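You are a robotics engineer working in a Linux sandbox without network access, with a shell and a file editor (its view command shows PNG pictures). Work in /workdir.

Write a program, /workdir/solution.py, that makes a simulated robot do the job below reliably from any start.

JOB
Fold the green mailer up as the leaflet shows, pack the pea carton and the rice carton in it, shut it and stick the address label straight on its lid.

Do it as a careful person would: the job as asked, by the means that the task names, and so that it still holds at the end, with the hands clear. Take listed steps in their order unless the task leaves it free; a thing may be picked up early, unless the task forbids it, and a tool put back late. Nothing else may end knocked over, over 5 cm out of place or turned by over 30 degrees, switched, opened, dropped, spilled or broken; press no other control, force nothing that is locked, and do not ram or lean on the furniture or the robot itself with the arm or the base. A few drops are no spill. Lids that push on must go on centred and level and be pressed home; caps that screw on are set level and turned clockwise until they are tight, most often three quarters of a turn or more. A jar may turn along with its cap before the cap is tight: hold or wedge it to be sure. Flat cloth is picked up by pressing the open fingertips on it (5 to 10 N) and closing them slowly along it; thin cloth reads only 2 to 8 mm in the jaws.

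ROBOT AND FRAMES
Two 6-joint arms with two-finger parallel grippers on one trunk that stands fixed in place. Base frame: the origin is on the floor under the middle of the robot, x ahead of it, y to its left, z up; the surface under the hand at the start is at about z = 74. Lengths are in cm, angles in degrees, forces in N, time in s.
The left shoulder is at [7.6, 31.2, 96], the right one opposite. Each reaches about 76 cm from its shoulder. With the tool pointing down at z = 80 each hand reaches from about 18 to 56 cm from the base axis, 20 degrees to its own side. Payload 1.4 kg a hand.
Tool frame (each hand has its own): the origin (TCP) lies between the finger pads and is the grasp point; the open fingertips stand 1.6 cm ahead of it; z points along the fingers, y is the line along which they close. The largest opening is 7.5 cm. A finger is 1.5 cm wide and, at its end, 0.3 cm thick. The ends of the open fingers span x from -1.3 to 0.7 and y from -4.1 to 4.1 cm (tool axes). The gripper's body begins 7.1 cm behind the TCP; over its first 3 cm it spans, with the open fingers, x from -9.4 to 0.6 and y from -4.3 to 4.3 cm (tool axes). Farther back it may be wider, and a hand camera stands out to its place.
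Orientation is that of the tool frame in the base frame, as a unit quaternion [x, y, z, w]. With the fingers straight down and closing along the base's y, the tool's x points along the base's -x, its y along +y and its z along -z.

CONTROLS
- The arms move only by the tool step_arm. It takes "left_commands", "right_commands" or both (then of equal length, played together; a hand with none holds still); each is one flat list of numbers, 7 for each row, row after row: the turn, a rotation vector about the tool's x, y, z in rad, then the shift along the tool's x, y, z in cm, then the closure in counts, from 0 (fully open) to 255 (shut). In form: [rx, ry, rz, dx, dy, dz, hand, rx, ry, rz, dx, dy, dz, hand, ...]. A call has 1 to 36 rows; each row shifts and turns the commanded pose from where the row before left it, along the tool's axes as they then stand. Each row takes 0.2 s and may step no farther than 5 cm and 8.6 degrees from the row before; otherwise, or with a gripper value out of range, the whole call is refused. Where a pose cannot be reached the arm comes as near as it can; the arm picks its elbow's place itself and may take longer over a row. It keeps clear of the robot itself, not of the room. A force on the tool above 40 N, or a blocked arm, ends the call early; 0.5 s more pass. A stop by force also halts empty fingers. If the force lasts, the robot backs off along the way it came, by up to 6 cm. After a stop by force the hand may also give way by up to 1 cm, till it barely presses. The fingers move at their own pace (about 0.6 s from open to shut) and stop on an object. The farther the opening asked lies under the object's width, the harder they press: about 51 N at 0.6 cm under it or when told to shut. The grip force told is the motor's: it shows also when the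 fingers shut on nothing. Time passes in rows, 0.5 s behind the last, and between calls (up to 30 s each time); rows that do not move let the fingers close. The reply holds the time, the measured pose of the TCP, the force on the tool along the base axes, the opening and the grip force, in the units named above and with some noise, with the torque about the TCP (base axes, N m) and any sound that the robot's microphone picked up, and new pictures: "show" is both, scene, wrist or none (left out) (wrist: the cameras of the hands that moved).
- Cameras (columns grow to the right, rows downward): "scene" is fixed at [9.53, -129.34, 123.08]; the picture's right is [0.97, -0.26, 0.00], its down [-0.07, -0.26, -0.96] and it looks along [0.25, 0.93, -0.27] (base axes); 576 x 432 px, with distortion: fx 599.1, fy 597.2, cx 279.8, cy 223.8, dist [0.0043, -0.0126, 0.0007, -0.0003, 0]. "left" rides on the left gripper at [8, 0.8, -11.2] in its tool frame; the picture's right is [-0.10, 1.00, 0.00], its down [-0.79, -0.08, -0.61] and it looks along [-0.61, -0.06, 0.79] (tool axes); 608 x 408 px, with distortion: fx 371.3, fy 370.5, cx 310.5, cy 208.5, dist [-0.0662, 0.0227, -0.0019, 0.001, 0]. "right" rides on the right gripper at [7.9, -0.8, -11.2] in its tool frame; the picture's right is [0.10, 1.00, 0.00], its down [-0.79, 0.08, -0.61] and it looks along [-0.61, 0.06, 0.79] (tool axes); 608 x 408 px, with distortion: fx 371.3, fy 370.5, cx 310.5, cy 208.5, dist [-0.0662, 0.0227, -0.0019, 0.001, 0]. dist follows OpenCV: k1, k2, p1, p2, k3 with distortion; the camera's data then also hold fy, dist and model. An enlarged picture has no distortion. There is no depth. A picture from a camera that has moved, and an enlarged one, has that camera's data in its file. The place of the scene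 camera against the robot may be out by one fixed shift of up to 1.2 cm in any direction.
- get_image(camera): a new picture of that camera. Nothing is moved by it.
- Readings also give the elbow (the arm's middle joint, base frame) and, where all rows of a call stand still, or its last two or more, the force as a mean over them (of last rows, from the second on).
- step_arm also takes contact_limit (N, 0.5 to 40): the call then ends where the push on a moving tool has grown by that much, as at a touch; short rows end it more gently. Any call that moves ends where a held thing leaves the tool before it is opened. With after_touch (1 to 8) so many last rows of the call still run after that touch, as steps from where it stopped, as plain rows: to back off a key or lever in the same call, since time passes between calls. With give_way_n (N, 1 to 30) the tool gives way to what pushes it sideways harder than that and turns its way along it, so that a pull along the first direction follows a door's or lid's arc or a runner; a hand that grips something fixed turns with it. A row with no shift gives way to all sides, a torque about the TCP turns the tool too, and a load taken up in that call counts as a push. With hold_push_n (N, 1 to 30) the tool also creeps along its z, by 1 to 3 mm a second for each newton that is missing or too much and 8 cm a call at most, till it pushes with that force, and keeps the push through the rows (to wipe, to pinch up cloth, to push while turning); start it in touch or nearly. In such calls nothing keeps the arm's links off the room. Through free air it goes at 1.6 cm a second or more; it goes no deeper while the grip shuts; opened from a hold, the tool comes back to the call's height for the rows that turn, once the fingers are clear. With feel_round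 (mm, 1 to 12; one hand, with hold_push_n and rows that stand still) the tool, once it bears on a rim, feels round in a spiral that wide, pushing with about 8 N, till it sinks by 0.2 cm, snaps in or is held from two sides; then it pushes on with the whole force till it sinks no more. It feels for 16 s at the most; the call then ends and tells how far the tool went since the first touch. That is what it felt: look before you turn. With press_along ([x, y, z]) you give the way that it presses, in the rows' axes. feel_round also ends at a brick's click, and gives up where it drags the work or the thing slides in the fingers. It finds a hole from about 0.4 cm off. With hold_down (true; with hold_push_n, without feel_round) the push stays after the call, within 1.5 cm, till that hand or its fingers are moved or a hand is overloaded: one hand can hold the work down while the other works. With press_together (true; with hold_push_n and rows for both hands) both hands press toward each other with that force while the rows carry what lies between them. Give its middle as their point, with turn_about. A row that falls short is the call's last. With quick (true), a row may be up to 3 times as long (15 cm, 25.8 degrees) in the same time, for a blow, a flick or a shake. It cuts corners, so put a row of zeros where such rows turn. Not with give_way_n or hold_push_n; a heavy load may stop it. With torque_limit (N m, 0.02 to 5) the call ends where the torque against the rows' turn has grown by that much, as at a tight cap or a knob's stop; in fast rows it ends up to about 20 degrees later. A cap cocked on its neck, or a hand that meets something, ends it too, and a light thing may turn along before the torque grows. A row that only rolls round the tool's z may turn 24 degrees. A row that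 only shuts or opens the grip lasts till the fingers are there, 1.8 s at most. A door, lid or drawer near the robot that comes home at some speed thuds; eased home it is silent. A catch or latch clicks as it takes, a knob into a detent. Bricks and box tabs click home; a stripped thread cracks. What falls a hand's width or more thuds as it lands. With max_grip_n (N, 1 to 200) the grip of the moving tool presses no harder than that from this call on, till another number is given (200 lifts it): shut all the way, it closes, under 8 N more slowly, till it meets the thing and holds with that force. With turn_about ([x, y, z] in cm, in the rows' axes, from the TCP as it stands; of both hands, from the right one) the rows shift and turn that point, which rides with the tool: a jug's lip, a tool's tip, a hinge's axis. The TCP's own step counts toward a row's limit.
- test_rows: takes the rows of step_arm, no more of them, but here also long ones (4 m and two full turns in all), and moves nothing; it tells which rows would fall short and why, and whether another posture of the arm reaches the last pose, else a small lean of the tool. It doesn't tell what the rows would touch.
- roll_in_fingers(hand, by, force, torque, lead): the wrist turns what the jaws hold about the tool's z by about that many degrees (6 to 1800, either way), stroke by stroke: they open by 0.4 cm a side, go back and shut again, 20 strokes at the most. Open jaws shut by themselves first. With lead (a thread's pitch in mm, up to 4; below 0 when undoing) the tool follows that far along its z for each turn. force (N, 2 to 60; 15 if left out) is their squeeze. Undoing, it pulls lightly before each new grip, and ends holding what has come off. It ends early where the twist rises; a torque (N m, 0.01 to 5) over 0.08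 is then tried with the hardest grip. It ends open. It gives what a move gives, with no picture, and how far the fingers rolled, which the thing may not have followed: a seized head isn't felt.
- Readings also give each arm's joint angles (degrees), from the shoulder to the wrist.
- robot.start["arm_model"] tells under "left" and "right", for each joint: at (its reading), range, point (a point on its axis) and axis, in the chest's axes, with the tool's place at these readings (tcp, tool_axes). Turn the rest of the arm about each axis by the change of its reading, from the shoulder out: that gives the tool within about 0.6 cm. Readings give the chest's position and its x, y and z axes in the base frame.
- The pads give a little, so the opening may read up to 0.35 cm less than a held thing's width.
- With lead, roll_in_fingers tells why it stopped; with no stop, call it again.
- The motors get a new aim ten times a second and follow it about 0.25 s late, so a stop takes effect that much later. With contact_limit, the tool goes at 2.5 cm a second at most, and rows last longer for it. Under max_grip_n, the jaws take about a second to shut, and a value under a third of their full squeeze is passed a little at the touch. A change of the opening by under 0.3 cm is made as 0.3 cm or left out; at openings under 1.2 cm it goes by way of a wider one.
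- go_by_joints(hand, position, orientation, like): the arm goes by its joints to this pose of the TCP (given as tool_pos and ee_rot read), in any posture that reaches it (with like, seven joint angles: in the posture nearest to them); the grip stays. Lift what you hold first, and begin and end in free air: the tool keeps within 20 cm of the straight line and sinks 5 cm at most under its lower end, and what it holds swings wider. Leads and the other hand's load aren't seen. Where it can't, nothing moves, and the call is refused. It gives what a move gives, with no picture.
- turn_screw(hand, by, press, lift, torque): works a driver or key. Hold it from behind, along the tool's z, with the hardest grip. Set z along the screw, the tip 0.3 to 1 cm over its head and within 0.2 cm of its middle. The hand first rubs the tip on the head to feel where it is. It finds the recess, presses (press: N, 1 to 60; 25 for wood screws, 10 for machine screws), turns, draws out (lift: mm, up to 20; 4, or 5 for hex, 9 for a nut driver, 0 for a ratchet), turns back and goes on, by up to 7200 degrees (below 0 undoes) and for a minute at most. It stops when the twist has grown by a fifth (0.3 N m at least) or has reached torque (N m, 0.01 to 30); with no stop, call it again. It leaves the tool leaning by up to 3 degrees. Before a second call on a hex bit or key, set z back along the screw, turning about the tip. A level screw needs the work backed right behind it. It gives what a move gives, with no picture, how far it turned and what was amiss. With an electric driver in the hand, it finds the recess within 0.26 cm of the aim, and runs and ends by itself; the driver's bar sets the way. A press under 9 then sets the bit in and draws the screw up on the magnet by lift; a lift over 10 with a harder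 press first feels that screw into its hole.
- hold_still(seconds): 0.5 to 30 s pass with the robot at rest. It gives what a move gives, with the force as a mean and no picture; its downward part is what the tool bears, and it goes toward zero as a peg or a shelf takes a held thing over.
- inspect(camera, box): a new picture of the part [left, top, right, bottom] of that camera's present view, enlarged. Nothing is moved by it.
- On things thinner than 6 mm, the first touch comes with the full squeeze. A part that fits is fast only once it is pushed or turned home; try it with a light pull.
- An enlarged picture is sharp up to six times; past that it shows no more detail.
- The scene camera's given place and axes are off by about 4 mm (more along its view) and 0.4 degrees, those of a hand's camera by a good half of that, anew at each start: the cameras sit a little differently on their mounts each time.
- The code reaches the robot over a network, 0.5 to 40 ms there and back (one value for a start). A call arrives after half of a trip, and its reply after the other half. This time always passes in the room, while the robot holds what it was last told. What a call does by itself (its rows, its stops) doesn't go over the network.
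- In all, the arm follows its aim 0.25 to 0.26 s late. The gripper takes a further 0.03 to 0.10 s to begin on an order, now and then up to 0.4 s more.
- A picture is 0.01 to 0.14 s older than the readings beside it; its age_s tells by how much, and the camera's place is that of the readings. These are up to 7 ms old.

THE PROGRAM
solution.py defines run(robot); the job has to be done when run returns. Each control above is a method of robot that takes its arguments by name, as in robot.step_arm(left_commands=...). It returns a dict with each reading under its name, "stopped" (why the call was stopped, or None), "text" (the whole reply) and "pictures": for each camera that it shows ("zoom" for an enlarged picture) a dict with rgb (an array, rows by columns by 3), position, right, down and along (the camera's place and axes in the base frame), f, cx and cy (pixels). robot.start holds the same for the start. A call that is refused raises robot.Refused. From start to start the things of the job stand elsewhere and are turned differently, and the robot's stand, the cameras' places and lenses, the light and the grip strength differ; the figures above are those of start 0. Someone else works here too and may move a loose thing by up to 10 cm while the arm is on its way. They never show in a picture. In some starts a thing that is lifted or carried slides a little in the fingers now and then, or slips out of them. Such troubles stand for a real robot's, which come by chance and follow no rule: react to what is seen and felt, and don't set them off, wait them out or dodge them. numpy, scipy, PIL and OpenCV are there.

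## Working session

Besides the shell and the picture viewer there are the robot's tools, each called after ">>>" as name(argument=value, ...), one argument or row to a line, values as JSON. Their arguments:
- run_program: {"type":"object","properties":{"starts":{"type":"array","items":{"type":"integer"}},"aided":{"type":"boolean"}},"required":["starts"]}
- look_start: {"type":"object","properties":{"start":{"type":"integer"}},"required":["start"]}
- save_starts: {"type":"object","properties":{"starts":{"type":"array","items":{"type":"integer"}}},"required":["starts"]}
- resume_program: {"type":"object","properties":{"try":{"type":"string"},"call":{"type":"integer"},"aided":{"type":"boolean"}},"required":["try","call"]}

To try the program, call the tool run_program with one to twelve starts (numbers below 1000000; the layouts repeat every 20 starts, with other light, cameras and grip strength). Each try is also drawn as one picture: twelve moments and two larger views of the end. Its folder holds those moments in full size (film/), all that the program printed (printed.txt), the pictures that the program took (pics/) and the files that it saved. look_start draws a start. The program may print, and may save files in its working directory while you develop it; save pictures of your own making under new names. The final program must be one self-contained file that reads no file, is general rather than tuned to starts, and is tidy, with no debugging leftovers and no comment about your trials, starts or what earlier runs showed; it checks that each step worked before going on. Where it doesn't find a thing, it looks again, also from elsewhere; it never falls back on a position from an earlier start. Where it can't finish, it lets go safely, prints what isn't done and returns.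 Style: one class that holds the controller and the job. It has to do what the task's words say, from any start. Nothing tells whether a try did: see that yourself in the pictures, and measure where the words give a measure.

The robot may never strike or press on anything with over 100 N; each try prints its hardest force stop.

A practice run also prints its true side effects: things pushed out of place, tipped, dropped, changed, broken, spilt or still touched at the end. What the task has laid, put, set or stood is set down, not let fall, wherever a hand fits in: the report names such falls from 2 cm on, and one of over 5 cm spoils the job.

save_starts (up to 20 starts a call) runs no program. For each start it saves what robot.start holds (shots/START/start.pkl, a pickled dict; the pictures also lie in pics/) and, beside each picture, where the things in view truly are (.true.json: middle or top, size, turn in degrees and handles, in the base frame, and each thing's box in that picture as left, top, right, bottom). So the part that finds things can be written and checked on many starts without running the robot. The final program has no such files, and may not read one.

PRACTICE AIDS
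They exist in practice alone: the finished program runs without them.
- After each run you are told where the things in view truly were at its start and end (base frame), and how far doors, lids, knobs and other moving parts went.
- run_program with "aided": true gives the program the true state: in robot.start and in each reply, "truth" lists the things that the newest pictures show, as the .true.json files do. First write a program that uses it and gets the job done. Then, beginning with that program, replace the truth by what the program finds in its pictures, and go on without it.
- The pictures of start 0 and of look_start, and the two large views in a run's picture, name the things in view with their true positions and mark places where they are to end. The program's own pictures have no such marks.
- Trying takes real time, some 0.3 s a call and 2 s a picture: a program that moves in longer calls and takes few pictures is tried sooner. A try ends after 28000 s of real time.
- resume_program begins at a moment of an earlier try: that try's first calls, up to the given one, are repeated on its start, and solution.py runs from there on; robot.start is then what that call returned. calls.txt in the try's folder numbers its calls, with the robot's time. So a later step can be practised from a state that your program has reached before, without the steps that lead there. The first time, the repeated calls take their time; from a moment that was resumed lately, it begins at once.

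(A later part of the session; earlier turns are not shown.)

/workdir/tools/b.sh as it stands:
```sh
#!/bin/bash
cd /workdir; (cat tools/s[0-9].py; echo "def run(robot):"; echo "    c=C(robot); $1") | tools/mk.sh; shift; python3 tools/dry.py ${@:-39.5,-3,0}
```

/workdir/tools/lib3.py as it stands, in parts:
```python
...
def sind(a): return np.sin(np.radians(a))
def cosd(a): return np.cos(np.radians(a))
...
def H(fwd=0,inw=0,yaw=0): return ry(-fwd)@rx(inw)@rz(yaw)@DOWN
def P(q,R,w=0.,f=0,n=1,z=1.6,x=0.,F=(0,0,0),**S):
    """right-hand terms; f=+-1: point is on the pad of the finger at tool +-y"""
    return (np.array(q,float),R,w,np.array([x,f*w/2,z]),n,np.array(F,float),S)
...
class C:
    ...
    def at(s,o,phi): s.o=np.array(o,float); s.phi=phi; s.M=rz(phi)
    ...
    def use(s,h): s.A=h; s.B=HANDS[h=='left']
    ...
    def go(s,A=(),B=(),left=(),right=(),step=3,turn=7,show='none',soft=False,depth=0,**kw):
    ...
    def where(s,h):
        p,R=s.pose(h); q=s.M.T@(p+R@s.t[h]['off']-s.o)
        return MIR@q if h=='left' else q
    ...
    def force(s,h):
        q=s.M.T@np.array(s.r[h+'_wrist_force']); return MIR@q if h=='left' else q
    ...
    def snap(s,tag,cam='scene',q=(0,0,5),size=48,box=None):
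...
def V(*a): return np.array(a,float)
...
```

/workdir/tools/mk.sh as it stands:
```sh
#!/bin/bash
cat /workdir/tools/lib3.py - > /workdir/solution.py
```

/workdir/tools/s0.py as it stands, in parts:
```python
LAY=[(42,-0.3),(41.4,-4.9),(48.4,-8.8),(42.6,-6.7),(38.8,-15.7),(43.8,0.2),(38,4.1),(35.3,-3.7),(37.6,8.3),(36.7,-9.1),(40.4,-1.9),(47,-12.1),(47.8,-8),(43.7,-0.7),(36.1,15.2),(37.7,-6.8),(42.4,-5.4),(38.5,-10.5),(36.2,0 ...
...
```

View /workdir/runs/062_start3/sheet0.png

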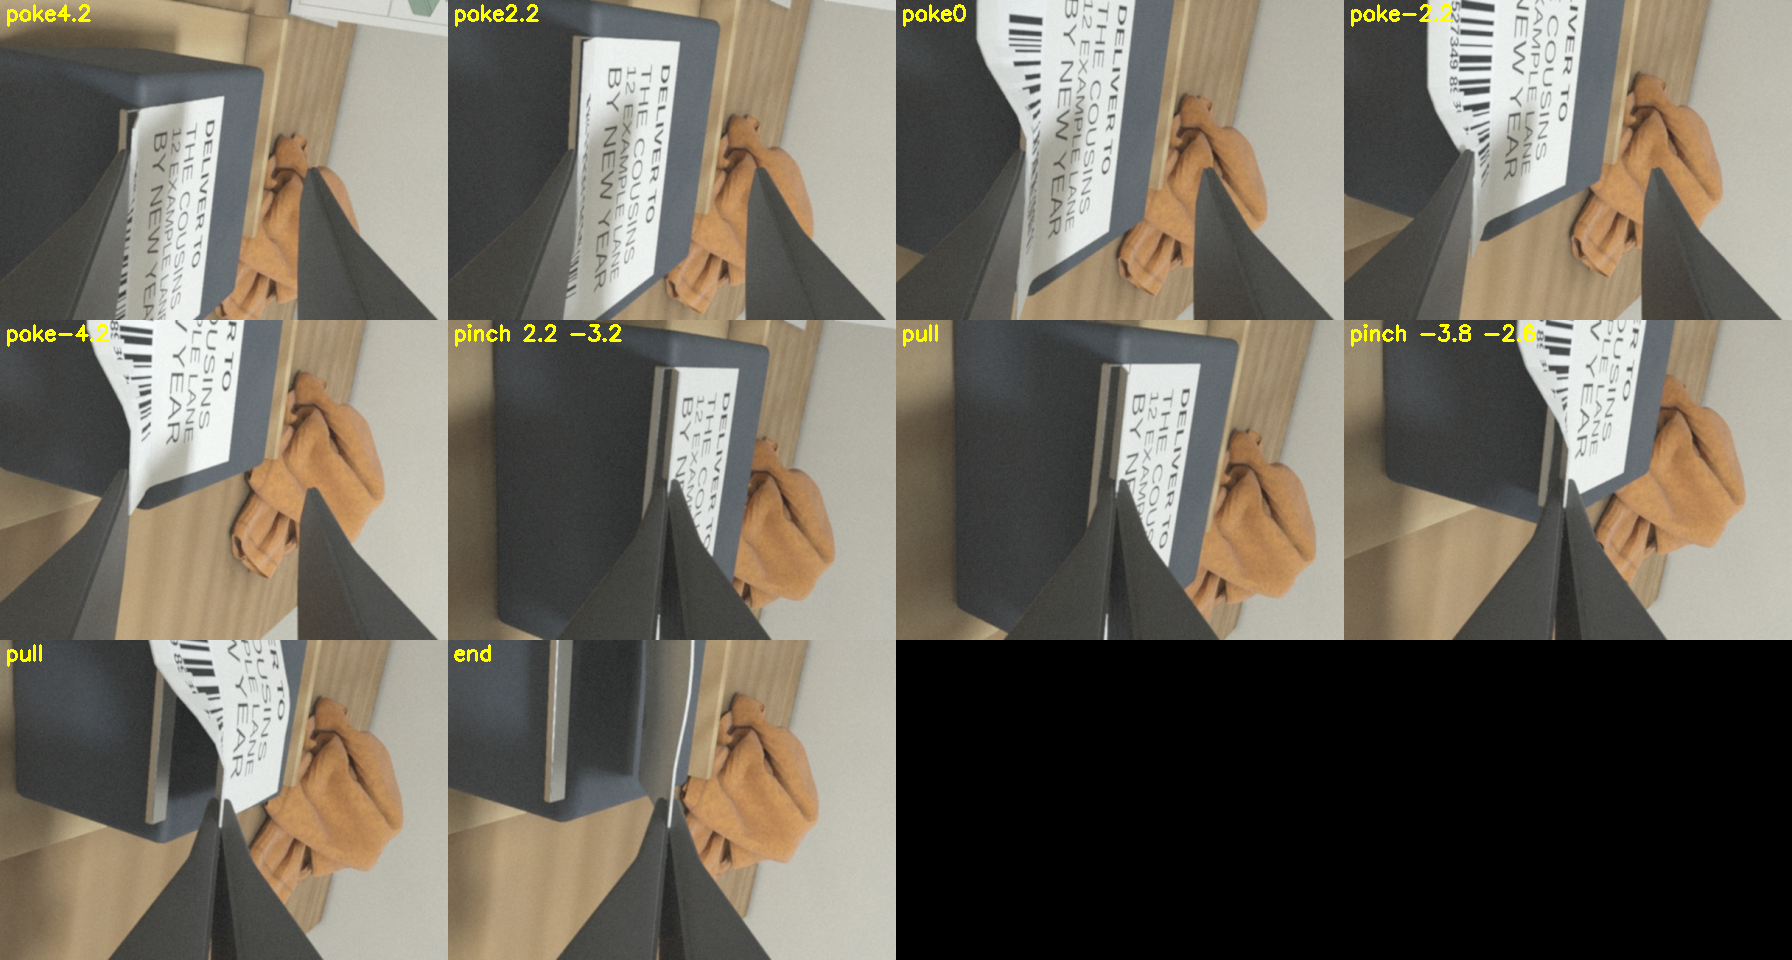

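```bash
cd /workdir; cat runs/062_start3/printed.txt | cut -c1-250; echo; cat runs/061_start16/printed.txt | cut -c1-250; echo; cat runs/061_start15/printed.txt | cut -c1-250; python3 -c "
import json
for t in json.load(open('shots/3/pics/000_scene.true.json')) if isinstance(json.load(open('shots/3/pics/000_scene.true.json')),list) else json.load(open('shots/3/pics/000_scene.true.json'))['things']:
    if 'label' in t['name']: print(t)
"; ls shots/3 shots/3/pics
```

```text
[6] poke4.2  | 42.6 -6.7 2.0 
     [-3.4  4.1  1.1] [ 1.  1. -2.] 4.97 | [ 0.2 -0.   0.8] 0.0 0 [82.3, 84.1]
[9] poke2.2  | 42.6 -6.7 2.0 
     [-3.4  2.1  1.1] [ 0.  0. -3.] 4.97 | [ 0.2 -0.   0.8] 0.0 0 [82.3, 84.0]
[12] poke0  | 42.6 -6.7 2.0 
     [-3.6  0.   1.1] [ 0. -2. -4.] 4.97 | [0.  0.1 0.7] 0.0 0 [82.3, 83.9]
[15] poke-2.2  | 42.6 -6.7 2.0 
     [-3.6 -2.2  1. ] [-1.  3. -1.] 4.97 | [0.  0.1 0.6] 0.0 0 [82.3, 83.8]
[18] poke-4.2  | 42.6 -6.7 2.0 
     [-3.6 -4.1  1. ] [-0.  0. -3.] 4.97 | [0.  0.1 0.6] 0.0 0 [82.3, 83.7]
[21] pinch 2.2 -3.2  | 42.6 -6.7 2.0 
     [-3.   2.1  0.8] [-0.  1.  1.] 0.02 | [0.2 0.1 0.7] 0.0 0 [82.3, 83.9]
[23] pull  | 42.6 -6.7 2.0 
     [-3.   2.   1.1] [  4.  -2. -10.] 0.02 | [0.2 0.1 0.8] 0.0 0 [82.3, 84.2]
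[26] pinch -3.8 -2.6  | 42.6 -6.7 2.0 
     [-2.4 -4.   0.6] [-0.  2.  1.] 0.0 | [0.  0.1 0.7] 0.0 0 [82.3, 84.0]
[28] pull  | 42.6 -6.7 2.0 
     [-2.4 -3.8  2.5] [-0.  1. -3.] 0.0 | [-0.1  0.4  1.8] 1.0 18 [82.4, 86.0]
[30] end  | 42.6 -6.7 2.0 
     [-2.7 -3.9  4.8] [ 0.  0. -1.] 0.0 | [-0.9  0.3  2.9] 3.0 37 [82.4, 88.2]

[5] under  | 42.4 -5.4 -22.0 
under R[-4.2  3.8 -1. ] F[-6  4  5] w3.02 t[59 24]
     [0. 0. 0.] 0.0 0 [82.3, 82.5]
[7] pinch  | 42.4 -5.4 -22.0 
pinch R[-2.4  3.5  0.3] F[-2 -1  1] w0.03 t[60 24]
     [-0.1 -0.1  1.7] -2.0 30 [82.4, 85.8]
[9] a0  | 42.4 -5.4 -22.0 
a0 R[-2.3  3.6  1.7] F[ 0  0 -2] w0.03 t[60 24]
     [-0.2  0.1  2.3] -3.0 41 [81.2, 88.1]
[11] a1  | 42.4 -5.4 -22.0 
a1 R[-1.1  3.7  2.8] F[ 0 -2 -2] w0.03 t[60 24]
     [0.9 0.1 3.4] -2.0 42 [82.3, 89.3]
[13] a2  | 42.4 -5.4 -22.0 
a2 R[0.1 3.7 3.8] F[ 0 -1 -2] w0.03 t[60 24]
     [2.1 0.1 4.4] -2.0 42 [83.3, 90.3]
[15] a3  | 42.4 -5.4 -22.0 
a3 R[1.5 3.7 5.4] F[-1 -1 -3] w0.03 t[60 24]
     [3.4 0.1 6.1] -2.0 42 [85.0, 92.0]
[17] a4  | 42.4 -5.4 -22.0 
a4 R[3.  3.7 6.9] F[ 0 -1 -1] w0.03 t[60 24]
     [5.  0.2 7.5] -2.0 41 [86.5, 93.3]
[19] a5  | 42.4 -5.4 -22.0 
a5 R[4.  3.8 9. ] F[-1 -1 -2] w0.03 t[60 24]
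     [5.9 0.2 9.6] -2.0 41 [88.6, 95.5]
[21] air  | 42.4 -5.4 -22.0 
[23] over  | 42.4 -5.4 -22.0 
{'name': 'address label', 'centre': [41.9, -11.1, 90.7], 'size': [10.0, 9.2, 0.0], 'yaw': -91.0, 'tilt': 18, 'foot_top_z': [88.5, 92.9]}
[25] z6  | 42.4 -5.4 -22.0 
lay R[-2.9 -2.   5.7] F[ 0 -1  3] w0.03 t[42 26]
{'name': 'address label', 'centre': [41.9, -11.2, 79.7], 'size': [10.0, 9.2, 0.0], 'yaw': -92.0, 'tilt': 15, 'foot_top_z': [77.6, 81.8]}
[27] z3.5  | 42.4 -5.4 -22.0 
lay R[-2.7 -1.9  3.2] F[-2 -1  4] w0.03 t[41 26]
{'name': 'address label', 'centre': [42.1, -11.1, 77.2], 'size': [10.0, 9.2, 0.0], 'yaw': -92.0, 'tilt': 14, 'foot_top_z': [75.1, 79.3]}
[29] z1.5  | 42.4 -5.4 -22.0 
lay R[-2.6 -1.9  1.4] F[-2 -1  4] w0.03 t[42 26]
{'name': 'address label', 'centre': [42.2, -11.0, 75.9], 'size': [10.0, 9.2, 0.0], 'yaw': -92.0, 'tilt': 12, 'foot_top_z': [74.3, 77.5]}
[34] free  | 42.5 -5.5 -22.0 
{'name': 'address label', 'centre': [42.0, -10.8, 74.3], 'size': [10.0, 9.2, 0.0], 'yaw': -91.0, 'tilt': 0, 'foot_top_z': [74.3, 74.4]}
[36] label  | 42.5 -5.5 -22.0 
{'name': 'address label', 'centre': [42.0, -10.8, 74.3], 'size': [10.0, 9.2, 0.0], 'yaw': -91.0, 'tilt': 0, 'foot_top_z': [74.3, 74.4]}

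[5] under  | 37.7 -6.8 -5.0 
under R[-3.5 -0.2 -1. ] F[-3  3  1] w3.00 t[30 24]
     [0.  0.  0.3] 0.0 0 [82.3, 83.0]
[7] pinch  | 37.7 -6.8 -5.0 
pinch R[-2.  -0.2  0.8] F[ 2 -3 -1] w0.03 t[32 24]
     [0.  0.1 1.3] 0.0 0 [82.3, 85.1]
[9] d0  | 37.7 -6.8 -5.0 
d0 R[-2.  -0.2  0.9] F[ 1  2 -7] w0.03 t[30 24]
     [0.  0.1 1.3] 0.0 0 [82.3, 85.1]
[11] d1  | 37.7 -6.8 -5.0 
d1 R[-1.9 -0.1  1.2] F[ 0 -1 -8] w0.03 t[28 24]
     [0.  0.2 1.4] 0.0 0 [82.3, 85.2]
[13] d2  | 37.7 -6.8 -5.0 
d2 R[-2.  -0.1  1.5] F[ -2   1 -10] w0.03 t[25 24]
     [0.  0.2 1.4] 0.0 0 [82.3, 85.3]
[15] d3  | 37.7 -6.8 -5.0 
d3 R[-0.5 -0.2  4.1] F[  2   0 -15] w0.03 t[25 23]
     [1.7 0.2 2.9] 0.0 12 [83.3, 87.4]
[18] a0  | 37.7 -6.8 -5.0 
a0 R[-2.4 -0.2  1.9] F[-2 -1 -1] w0.03 t[30 24]
     [0.  0.1 1.3] 1.0 0 [82.3, 85.1]
[20] a1  | 37.7 -6.8 -5.0 
a1 R[-2.3 -0.2  2. ] F[-5  2 -2] w0.03 t[27 24]
     [0.  0.1 1.4] 1.0 0 [82.3, 85.2]
[22] a2  | 37.7 -6.8 -5.0 
a2 R[-2.1 -0.1  2.2] F[-7  4 -8] w0.03 t[24 23]
     [0.  0.1 1.4] 1.0 0 [82.3, 85.3]
[24] a3  | 37.7 -6.8 -5.0 
a3 R[-1.1 -0.1  3.4] F[-10   6  -4] w0.03 t[23 23]
     [0.9 0.1 2.3] 1.0 7 [82.9, 86.5]
[26] a4  | 37.7 -6.8 -5.0 
a4 R[ 0.2 -0.1  4.7] F[-10   4  -5] w0.03 t[22 24]
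     [2.1 0.1 3.2] 1.0 14 [83.4, 87.8]
[28] a5  | 37.7 -6.8 -5.0 
a5 R[ 1.8 -0.1  6.1] F[-5  0 -4] w0.03 t[22 23]
     [3.7 0.1 4. ] 1.0 23 [83.8, 89.1]
[30] air  | 37.7 -6.8 -5.0 
STOP stopped in row 7 (right hand): the held thing left the tool; the comma {'right': array([0.5, 0.8])}
   at stop L[ -6.3 -18.3  21.4] F[1 0 1] w7.50 t[0 0] R[ -2.1 -24.2  18.5] F[1 0 1] w0.00 t[28 25]
[33] over  | 37.7 -6.8 -5.0 
{'name': 'address label', 'centre': [29.0, -43.1, 82.4], 'size': [10.0, 9.2, 0.0], 'yaw': -122.0, 'tilt': 0, 'foot_top_z': [82.3, 82.5]}
[35] z6  | 37.7 -6.8 -5.0 
lay R[-2.7 -1.9  5.9] F[3 0 1] w0.00 t[30 26]
{'name': 'address label', 'centre': [29.0, -43.1, 82.4], 'size': [10.0, 9.2, 0.0], 'yaw': -122.0, 'tilt': 0, 'foot_top_z': [82.3, 82.5]}
[37] z3.5  | 37.7 -6.8 -5.0 
lay R[-2.9 -2.   3.4] F[ 0 -2  4] w0.00 t[30 26]
{'name': 'address label', 'centre': [29.0, -43.1, 82.4], 'size': [10.0, 9.2, 0.0], 'yaw': -122.0, 'tilt': 0, 'foot_top_z': [82.3, 82.5]}
[39] z1.5  | 37.7 -6.8 -5.0 
lay R[-3.  -2.1  1.4] F[-1 -1  1] w0.00 t[29 26]
{'name': 'address label', 'centre': [29.0, -43.1, 82.4], 'size': [10.0, 9.2, 0.0], 'yaw': -122.0, 'tilt': 0, 'foot_top_z': [82.3, 82.5]}
[44] free  | 37.8 -6.9 -5.0 
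{'name': 'address label', 'centre': [29.0, -43.1, 82.4], 'size': [10.0, 9.2, 0.0], 'yaw': -122.0, 'tilt': 0, 'foot_top_z': [82.3, 82.5]}
[46] label  | 37.8 -7.0 -5.0 
{'name': 'address label', 'centre': [29.0, -43.1, 82.4], 'size': [10.0, 9.2, 0.0], 'yaw': -122.0, 'tilt': 0, 'foot_top_z': [82.3, 82.5]}
{'name': 'address label', 'centre': [44.4, -45.5, 82.4], 'size': [10.0, 9.2, 0.0], 'yaw': -83.0, 'tilt': 0, 'foot_top_z': [82.3, 82.5], 'box': [305, 337, 437, 409]}
shots/3:
pics
start.pkl

shots/3/pics:
000_left.json
000_left.png
000_left.true.json
000_right.json
000_right.png
000_right.true.json
000_scene.json
000_scene.png
000_scene.true.json
```

```bash
cd /workdir; for r in 061_start1 061_start3; do echo == $r; grep -v "^{" runs/$r/printed.txt | head -42 | cut -c1-200 | paste - - - | cut -c1-200; done; for r in 062_start1 062_start17; do echo == $r; cat runs/$r/printed.txt | paste - - | cut -c1-200; done; ls runs/052_start0 runs/052_start0/pics | head -60; grep -n -i -B1 -A1 "label\|under\|off\|peel" runs/052_start0/printed.txt | cut -c1-220 | tail -30
```

```text
== 061_start1
[5] under  | 41.4 -4.9 18.0 	under R[-3.6  0.1 -1.2] F[-2 -2  0] w3.01 t[60 24]	     [0. 0. 0.] 0.0 0 [82.3, 82.5]
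[7] pinch  | 41.4 -4.9 18.0 	pinch R[-2.7  0.1  0.1] F[-2 -3  0] w0.03 t[60 24]	     [0.  0.  0.7] 0.0 0 [82.3, 83.9]
[9] a0  | 41.4 -4.9 18.0 	a0 R[-2.6  0.1  0.2] F[ 0 -2 -7] w0.03 t[58 24]	     [0.  0.  0.7] 0.0 0 [82.3, 83.9]
[11] a1  | 41.4 -4.9 18.0 	a1 R[-2.6  0.1  0.3] F[-5 -2 -6] w0.03 t[55 24]	     [0.  0.  0.8] 0.0 0 [82.3, 84.1]
[13] a2  | 41.4 -4.9 18.0 	a2 R[-2.   0.1  0.9] F[-6  0 -8] w0.03 t[53 24]	     [0.5 0.  1.3] 0.0 3 [82.7, 84.8]
[15] a3  | 41.4 -4.9 18.0 	a3 R[-0.4  0.   2.5] F[-8  5 -6] w0.03 t[53 24]	     [ 1.9 -0.   2.5] 0.0 13 [83.3, 86.5]
[17] a4  | 41.4 -4.9 18.0 	a4 R[1.3 0.  3.9] F[-4 -2 -7] w0.03 t[52 24]	     [ 3.5 -0.   3.4] 0.0 22 [83.7, 87.8]
[19] a5  | 41.4 -4.9 18.0 	a5 R[2.5 0.  4.7] F[ -1   0 -12] w0.03 t[52 24]	     [ 4.7 -0.   3.8] 0.0 28 [83.9, 88.6]
[21] air  | 41.4 -4.9 18.0 	[23] over  | 42.9 2.7 17.0 	STOP stopped in row 3 (right hand): the force on the tool passed its limit  {'right': array([0.5, 0.7])}
   at stop L[-10.5 -17.4  21.3] F[0 1 0] w7.49 t[0 0] R[-0.2 -5.2 16. ] F[-3 -2  1] w0.03 t[47 16]	[25] z6  | 43.0 2.7 17.0 	lay R[-0.2 -5.2 16. ] F[-3 -2  1] w0.03 t[47 16]
STOP stopped in row 5 (right hand): the arm was blocked (hand on something  {'right': array([0.6, 0.9])}	   at stop L[-10.5 -17.4  21.3] F[0 0 0] w7.49 t[0 0] R[ 1.   3.9 18.5] F[-2 -2  1] w0.03 t[77 
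lay R[ 1.   3.9 18.5] F[-2 -2  1] w0.03 t[77 41]	[29] z1.5  | 43.0 3.3 17.0 	lay R[ 0.1  2.3 12.3] F[-17  -5  23] w0.03 t[65 39]
STOP stopped in row 8 (left hand): the force on the tool passed its limit a {'left': array([ 7.3, 12. ])}	   at stop L[ 6.7 -3.6  3.9] F[ 2 -1  1] w0.00 t[ 8 44] R[ 0.9  2.6 14.2] F[0 0 1] w0.00 t[71 
Traceback (most recent call last):	  File "<frozen runpy>", line 203, in _run_module_as_main	  File "<frozen runpy>", line 88, in _run_code
== 061_start3
[5] under  | 42.6 -6.7 2.0 	under R[-3.1 -0.1 -0.8] F[-1  1  1] w2.99 t[60 24]	     [0. 0. 0.] 0.0 0 [82.3, 82.5]
[7] pinch  | 42.6 -6.7 2.0 	pinch R[-2.3 -0.2  0.6] F[ 0 -1 -1] w0.02 t[61 24]	     [0.  0.1 0.7] 0.0 0 [82.3, 83.9]
[9] b0  | 42.6 -6.7 2.0 	b0 R[-3.4 -0.2  0.7] F[ 7 -4 -5] w0.02 t[60 24]	     [-0.9  0.2  0.7] 0.0 0 [82.3, 84.0]
[11] b1  | 42.6 -6.7 2.0 	b1 R[-5.1  0.   0.7] F[ 7 -3 -5] w0.02 t[59 24]	     [-2.7  0.3  0.8] 0.0 0 [82.3, 84.0]
[13] b2  | 42.6 -6.7 2.0 	b2 R[-6.7  0.1  0.8] F[ 8 -4 -8] w0.02 t[59 24]	     [-4.3  0.4  0.8] 0.0 0 [82.3, 84.0]
[15] b3  | 42.6 -6.7 2.0 	b3 R[-9.3  0.2  1. ] F[  6  -1 -10] w0.02 t[57 24]	     [-6.9  0.5  0.8] 0.0 0 [82.3, 84.1]
[17] b4  | 42.6 -6.7 2.0 	b4 R[-10.2   0.1   4.5] F[  3   1 -17] w0.02 t[51 24]	     [-8.1  0.4  3.4] 2.0 18 [83.6, 87.9]
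STOP stopped in row 4 (right hand): the force on the tool passed its limit  {'right': array([0.5, 1. ])}	   at stop L[ -7.3 -62.7  16.2] F[1 0 0] w7.50 t[0 0] R[-5.7  0.1  6. ] F[ 0 -1  0] w0.02 t[63 
Traceback (most recent call last):	  File "<frozen runpy>", line 203, in _run_module_as_main	  File "<frozen runpy>", line 88, in _run_code
== 062_start1
[6] pinch 0 -2.2  | 41.4 -4.9 18.0 	     [-2.4 -0.  -0.1] [-2. -3.  1.] 0.03 | [0.  0.  0.7] 0.0 0 [82.3, 83.9]
[8] pull  | 41.4 -4.9 18.0 	     [-2.5 -0.1  0.2] [ 2. -1. -9.] 0.03 | [0.  0.1 0.8] 0.0 0 [82.3, 84.1]
[11] pinch 0 -1.7  | 41.4 -4.9 18.0 	     [-2.2  0.  -0.6] [-1. -2.  1.] 0.49 | [0.  0.  0.4] 0.0 0 [82.3, 83.4]
[13] pull  | 41.4 -4.9 18.0 	     [-2.2  0.   0. ] [  0.  -1. -12.] 0.03 | [0.  0.  0.8] 0.0 0 [82.3, 84.1]
[16] pinch 0 -1.2  | 41.4 -4.9 18.0 	     [-1.7  0.1 -0.8] [-3. -1.  0.] 0.66 | [ 0.1 -0.   0.4] 0.0 0 [82.3, 83.4]
[18] pull  | 41.4 -4.9 18.0 	     [-1.7  0.  -0.4] [  1.  -0. -15.] 0.66 | [0.2 0.  0.8] 0.0 1 [82.5, 83.9]
[21] pinch 3.8 -2.6  | 41.4 -4.9 18.0 	     [-2.7  3.8 -0. ] [-2. -3. -0.] 0.03 | [ 0.3 -0.1  0.7] 0.0 0 [82.3, 83.9]
[23] pull  | 41.4 -4.9 18.0 	     [-2.7  3.7  0.3] [  2.  -5. -10.] 0.03 | [ 0.3 -0.1  0.8] 0.0 0 [82.3, 84.2]
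[26] end  | 41.4 -4.9 18.0 	     [-2.5  3.6  4.8] [-2. -3. -2.] 0.0 | [ 0.1 -0.1  0. ] 0.0 0 [82.3, 82.5]
== 062_start17
[6] pinch 3.8 -3.4  | 38.5 -10.5 13.0 	     [-3.5  4.   0.2] [-1.  1.  1.] 0.58 | [ 0.1 -0.   0.5] 0.0 0 [82.3, 83.4]
[8] pull  | 38.5 -10.5 13.0 	     [-3.7  3.8  0.6] [  2.   1. -12.] 0.58 | [-0.  -0.2  0.6] 1.0 0 [82.3, 83.7]
[11] pinch -3.8 -3.4  | 38.5 -10.5 13.0 	     [-3.5 -3.7 -0. ] [-2. -0.  0.] 0.58 | [-0.1 -0.2  0.5] 1.0 0 [82.4, 83.4]
[13] pull  | 38.5 -10.5 13.0 	     [-3.5 -3.7  0.4] [  1.   0. -12.] 0.61 | [-0.  -0.2  0.6] 1.0 0 [82.4, 83.6]
[16] pinch 3.8 -2.6  | 38.5 -10.5 13.0 	     [-2.8  4.1  0.1] [-1.  0. -0.] 0.9 | [-0.  -0.2  0.5] 1.0 0 [82.4, 83.4]
[18] pull  | 38.5 -10.5 13.0 	     [-3.2  4.2  0.6] [ -1.  -0. -11.] 0.48 | [ 0.1 -0.2  0.7] 1.0 0 [82.4, 83.8]
[21] pinch 3.8 -2  | 38.5 -10.5 13.0 	     [-2.4  4.3  0.2] [-4.  2.  1.] 0.9 | [ 0.2 -0.   0.5] 0.0 0 [82.4, 83.4]
[23] pull  | 38.5 -10.5 13.0 	     [-1.7  3.9  1.8] [  2.   0. -10.] 0.67 | [ 1.3 -0.3  1.6] 1.0 8 [83.0, 85.0]
[26] end  | 38.5 -10.5 13.0 	     [-1.9  3.6  5.1] [-0. -2. -3.] 0.0 | [ 0.1 -0.2  0. ] 1.0 0 [82.3, 82.5]
runs/052_start0:
calls.txt
film
film.png
pics
printed.txt
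sheet0.png
solution.py

runs/052_start0/pics:
196_scene.json
196_scene.png
197_scene.json
197_scene.png
207_zoom.json
207_zoom.png
208_zoom.json
208_zoom.png
209_zoom.json
209_zoom.png
213_zoom.json
213_zoom.png
215_zoom.json
215_zoom.png
217_zoom.json
217_zoom.png
219_zoom.json
219_zoom.png
221_zoom.json
221_zoom.png
223_zoom.json
223_zoom.png
226_zoom.json
226_zoom.png
228_zoom.json
228_zoom.png
230_zoom.json
230_zoom.png
232_zoom.json
232_zoom.png
237_zoom.json
237_zoom.png
239_zoom.json
239_zoom.png
242_zoom.json
242_zoom.png
244_zoom.json
244_zoom.png
245_right.json
245_right.png
18-[34] N16 bw=91 fw=92 lbe=88 lfe=90 rbe=90 rfe=94 riw=24 row=90 rwt=71 | 41.3 -2.3 -2.0 
19:24.3 0.1 label grip 30 32 -90
20-   short right 0.1cm 4deg
21:[39] under bw=91 fw=92 lbe=88 lfe=90 rbe=88 rfe=94 riw=12 row=52 rwt=52 | 41.4 -2.3 -2.0 
22:label R[-2.8  0.1  1.5] F[-1 -3  4] w0.71 t[32 33]
23-[41] pinch bw=91 fw=92 lbe=88 lfe=90 rbe=88 rfe=94 riw=12 row=52 rwt=52 | 41.4 -2.3 -2.0 
24:[43] peel bw=91 fw=92 lbe=88 lfe=90 rbe=88 rfe=94 riw=12 row=52 rwt=52 | 41.4 -2.3 -2.0 
25-   short right 0.1cm 6deg
26:[45] off bw=91 fw=92 lbe=88 lfe=90 rbe=88 rfe=94 riw=12 row=52 rwt=52 | 41.4 -2.3 -2.0 
27:[46] off bw=91 fw=92 lbe=88 lfe=90 rbe=88 rfe=94 riw=12 row=52 rwt=52 | 41.4 -2.3 -2.0 
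```

View /workdir/runs/061_start16/sheet0.png

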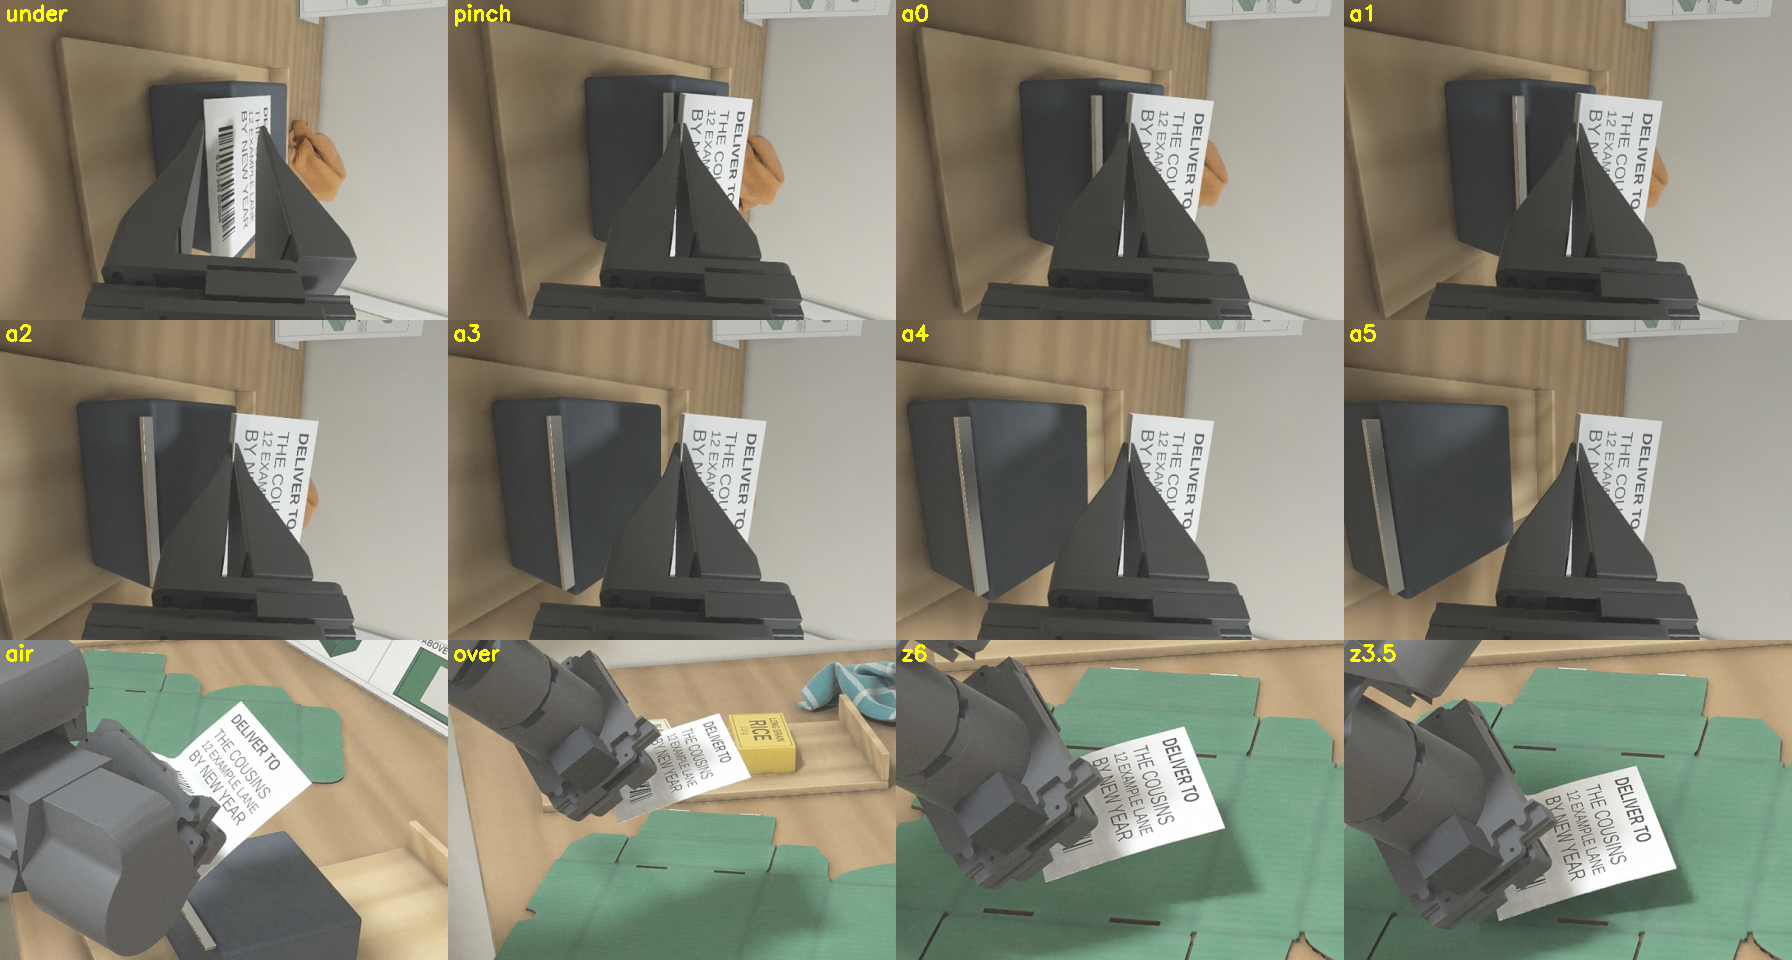

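```bash
cd /workdir; cat > tools/s9.py <<'EOF'
def labx(c):
    k=np.argmin(np.linalg.norm(np.array(LAY)-c.o[:2],axis=1)); c.use('right'); t=c.T['address label']; c.at(t['centre'],t['yaw']+90); o0=V(*t['centre'])
    RR=lambda f:H(f,24,-90); HG=V(-1.55,0,0)
    def log(tag):
        c.snap(tag,cam='right',box=(217,90,417,232)); l=c.T['address label']; print('    ',c.where(c.A),np.round(c.force(c.A)),c.r['right_width'],'|',c.M.T@(l['centre']-o0),l['yaw']-t['yaw'],l.get('tilt'),l.get('foot_top_z')); return l
    def pinch(f):
        R=RR(f); e=V(-sind(f),0,cosd(f))
        c.go(A=[P((-7.5,0,1),R,3,-1),P((-7,0,-0.9),R,3,-1),P((-4.0,0,-1.2),R,3,-1,n=3),P(HG+1.6*e+(-0.4,0,0),R,2.5,-1,n=4),P(HG+1.4*e,R,0,n=4),P(HG+1.4*e,R,0,n=2)]); log(f'pinch{f}')
    def test(f):
        R=RR(f); q=c.where(c.A); c.go(A=[P(q+(0,0,2.2),R,n=4)],soft=True); l=log('pull')
        if c.where(c.A)[2]-q[2]>1.6 and c.r['right_width']>0.005 or l['tilt']>10: c.go(A=[P(q+(0,0,4),R,n=4)],soft=True); log('end'); return True
        c.go(A=[P(q,R,n=3)])
    def funnel(f,w=0.35,N=6,F=(0,0,0)):
        R=RR(f); q=c.where(c.A); e=V(-sind(f),0,cosd(f))
        c.go(A=[P(q,R,w,n=5),P(q-1.6*e,R,w,n=4,F=-N*e+F),P(q-1.6*e,R,w,n=2,F=-N*e+F)]); log('in'); q=c.where(c.A)
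        c.go(A=[P(q,R,0,n=5,F=-N*e+F),P(q,R,0,n=2)]); log('shut')
    def roll(f,g):
        q=c.where(c.A); r=1.4; h=q-r*V(-sind(f),0,cosd(f))
        c.go(A=[P(h+r*V(-sind(a),0,cosd(a)),RR(a),n=2) for a in np.linspace(f,g,5)]); log(f'roll{g}')
    c.go(A=[P((-8,0,9),RR(45),3,-1)])
    if k==0:
        c.go(A=[P((1,0,4),RR(30)),P((1,0,0),RR(30),n=3),P((1,0,0),RR(30),n=4,F=(0,0,-10))]); log('press'); c.go(A=[P((1,0,0),RR(30),n=2),P((0,0,4),RR(30)),P((-8,0,5),RR(45),3,-1)])
        pinch(45); test(45) or roll(45,5) or test(5) or funnel(5) or test(5)
    if k==3: pinch(60); funnel(60) or test(60) or funnel(60,0.8,6,V(3,0,0)) or test(60)
    if k==16: pinch(45); funnel(45) or test(45) or funnel(45,0.8,6,V(3,0,0)) or test(45)
    if k==15: pinch(30); funnel(30) or test(30) or funnel(30,0.8,6,V(3,0,0)) or test(30)
    if k==17: pinch(45); roll(45,15); funnel(15) or test(15) or funnel(15,0.8,6,V(3,0,0)) or test(15)
    c.go(A=[P(c.where(c.A),c.t[c.A]['R'] if 0 else RR(40),2,n=4)],soft=True)
EOF
tools/b.sh "labx(c)" 42,-0.3,15 42.6,-6.7,2 42.4,-5.4,-22 37.7,-6.8,-5 38.5,-10.5,13 2>&1 | cut -c1-200 | grep -v "^ *\[" | head -50
```

```text
== 42,-0.3,15
-- press      [1. 0. 0.] [-1.  0.  1.] 0.26 | [0. 0. 0.] 0 None None
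-- pinch45      [-2.5  0.   1. ] [-1.  0.  1.] 0.26 | [0. 0. 0.] 0 None None
-- pull      [-2.5 -0.   3.2] [-1.  0.  1.] 0.26 | [0. 0. 0.] 0 None None
-- end      [-2.5 -0.   5. ] [-1.  0.  1.] 0.26 | [0. 0. 0.] 0 None None
t 15
== 42.6,-6.7,2
-- pinch60      [-2.8  0.   0.7] [-1.  0.  1.] 0.26 | [0. 0. 0.] 0 None None
-- in      [-1.4  0.  -0.1] [-1.  0.  1.] 0.35294117647058865 | [0. 0. 0.] 0 None None
-- shut      [-1.4  0.  -0.1] [-1.  0.  1.] 0.26 | [0. 0. 0.] 0 None None
-- pull      [-1.4 -0.   2.1] [-1.  0.  1.] 0.26 | [0. 0. 0.] 0 None None
-- end      [-1.4 -0.   3.9] [-1.  0.  1.] 0.26 | [0. 0. 0.] 0 None None
t 15
== 42.4,-5.4,-22
-- pinch45      [-2.5  0.   1. ] [-1.  0.  1.] 0.26 | [0. 0. 0.] 0 None None
-- in      [-1.4  0.  -0.1] [-1.  0.  1.] 0.35294117647058865 | [0. 0. 0.] 0 None None
-- shut      [-1.4  0.  -0.1] [-1.  0.  1.] 0.26 | [0. 0. 0.] 0 None None
-- pull      [-1.4 -0.   2.1] [-1.  0.  1.] 0.26 | [0. 0. 0.] 0 None None
-- end      [-1.4 -0.   3.9] [-1.  0.  1.] 0.26 | [0. 0. 0.] 0 None None
t 15
== 37.7,-6.8,-5
-- pinch30      [-2.3  0.   1.2] [-1.  0.  1.] 0.26 | [0. 0. 0.] 0 None None
-- in      [-1.5  0.  -0.2] [-1.  0.  1.] 0.35294117647058865 | [0. 0. 0.] 0 None None
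-- shut      [-1.5  0.  -0.2] [-1.  0.  1.] 0.26 | [0. 0. 0.] 0 None None
-- pull      [-1.4 -0.   2. ] [-1.  0.  1.] 0.26 | [0. 0. 0.] 0 None None
-- end      [-1.4 -0.   3.8] [-1.  0.  1.] 0.26 | [0. 0. 0.] 0 None None
t 15
== 38.5,-10.5,13
-- pinch45      [-2.5  0.   1. ] [-1.  0.  1.] 0.26 | [0. 0. 0.] 0 None None
-- roll15      [-1.9  0.   1.4] [-1.  0.  1.] 0.26 | [0. 0. 0.] 0 None None
-- in      [-1.5  0.  -0.2] [-1.  0.  1.] 0.35294117647058865 | [0. 0. 0.] 0 None None
-- shut      [-1.5  0.  -0.2] [-1.  0.  1.] 0.26 | [0. 0. 0.] 0 None None
-- pull      [-1.5  0.   2. ] [-1.  0.  1.] 0.26 | [0. 0. 0.] 0 None None
-- end      [-1.5  0.   3.8] [-1.  0.  1.] 0.26 | [0. 0. 0.] 0 None None
t 18
```

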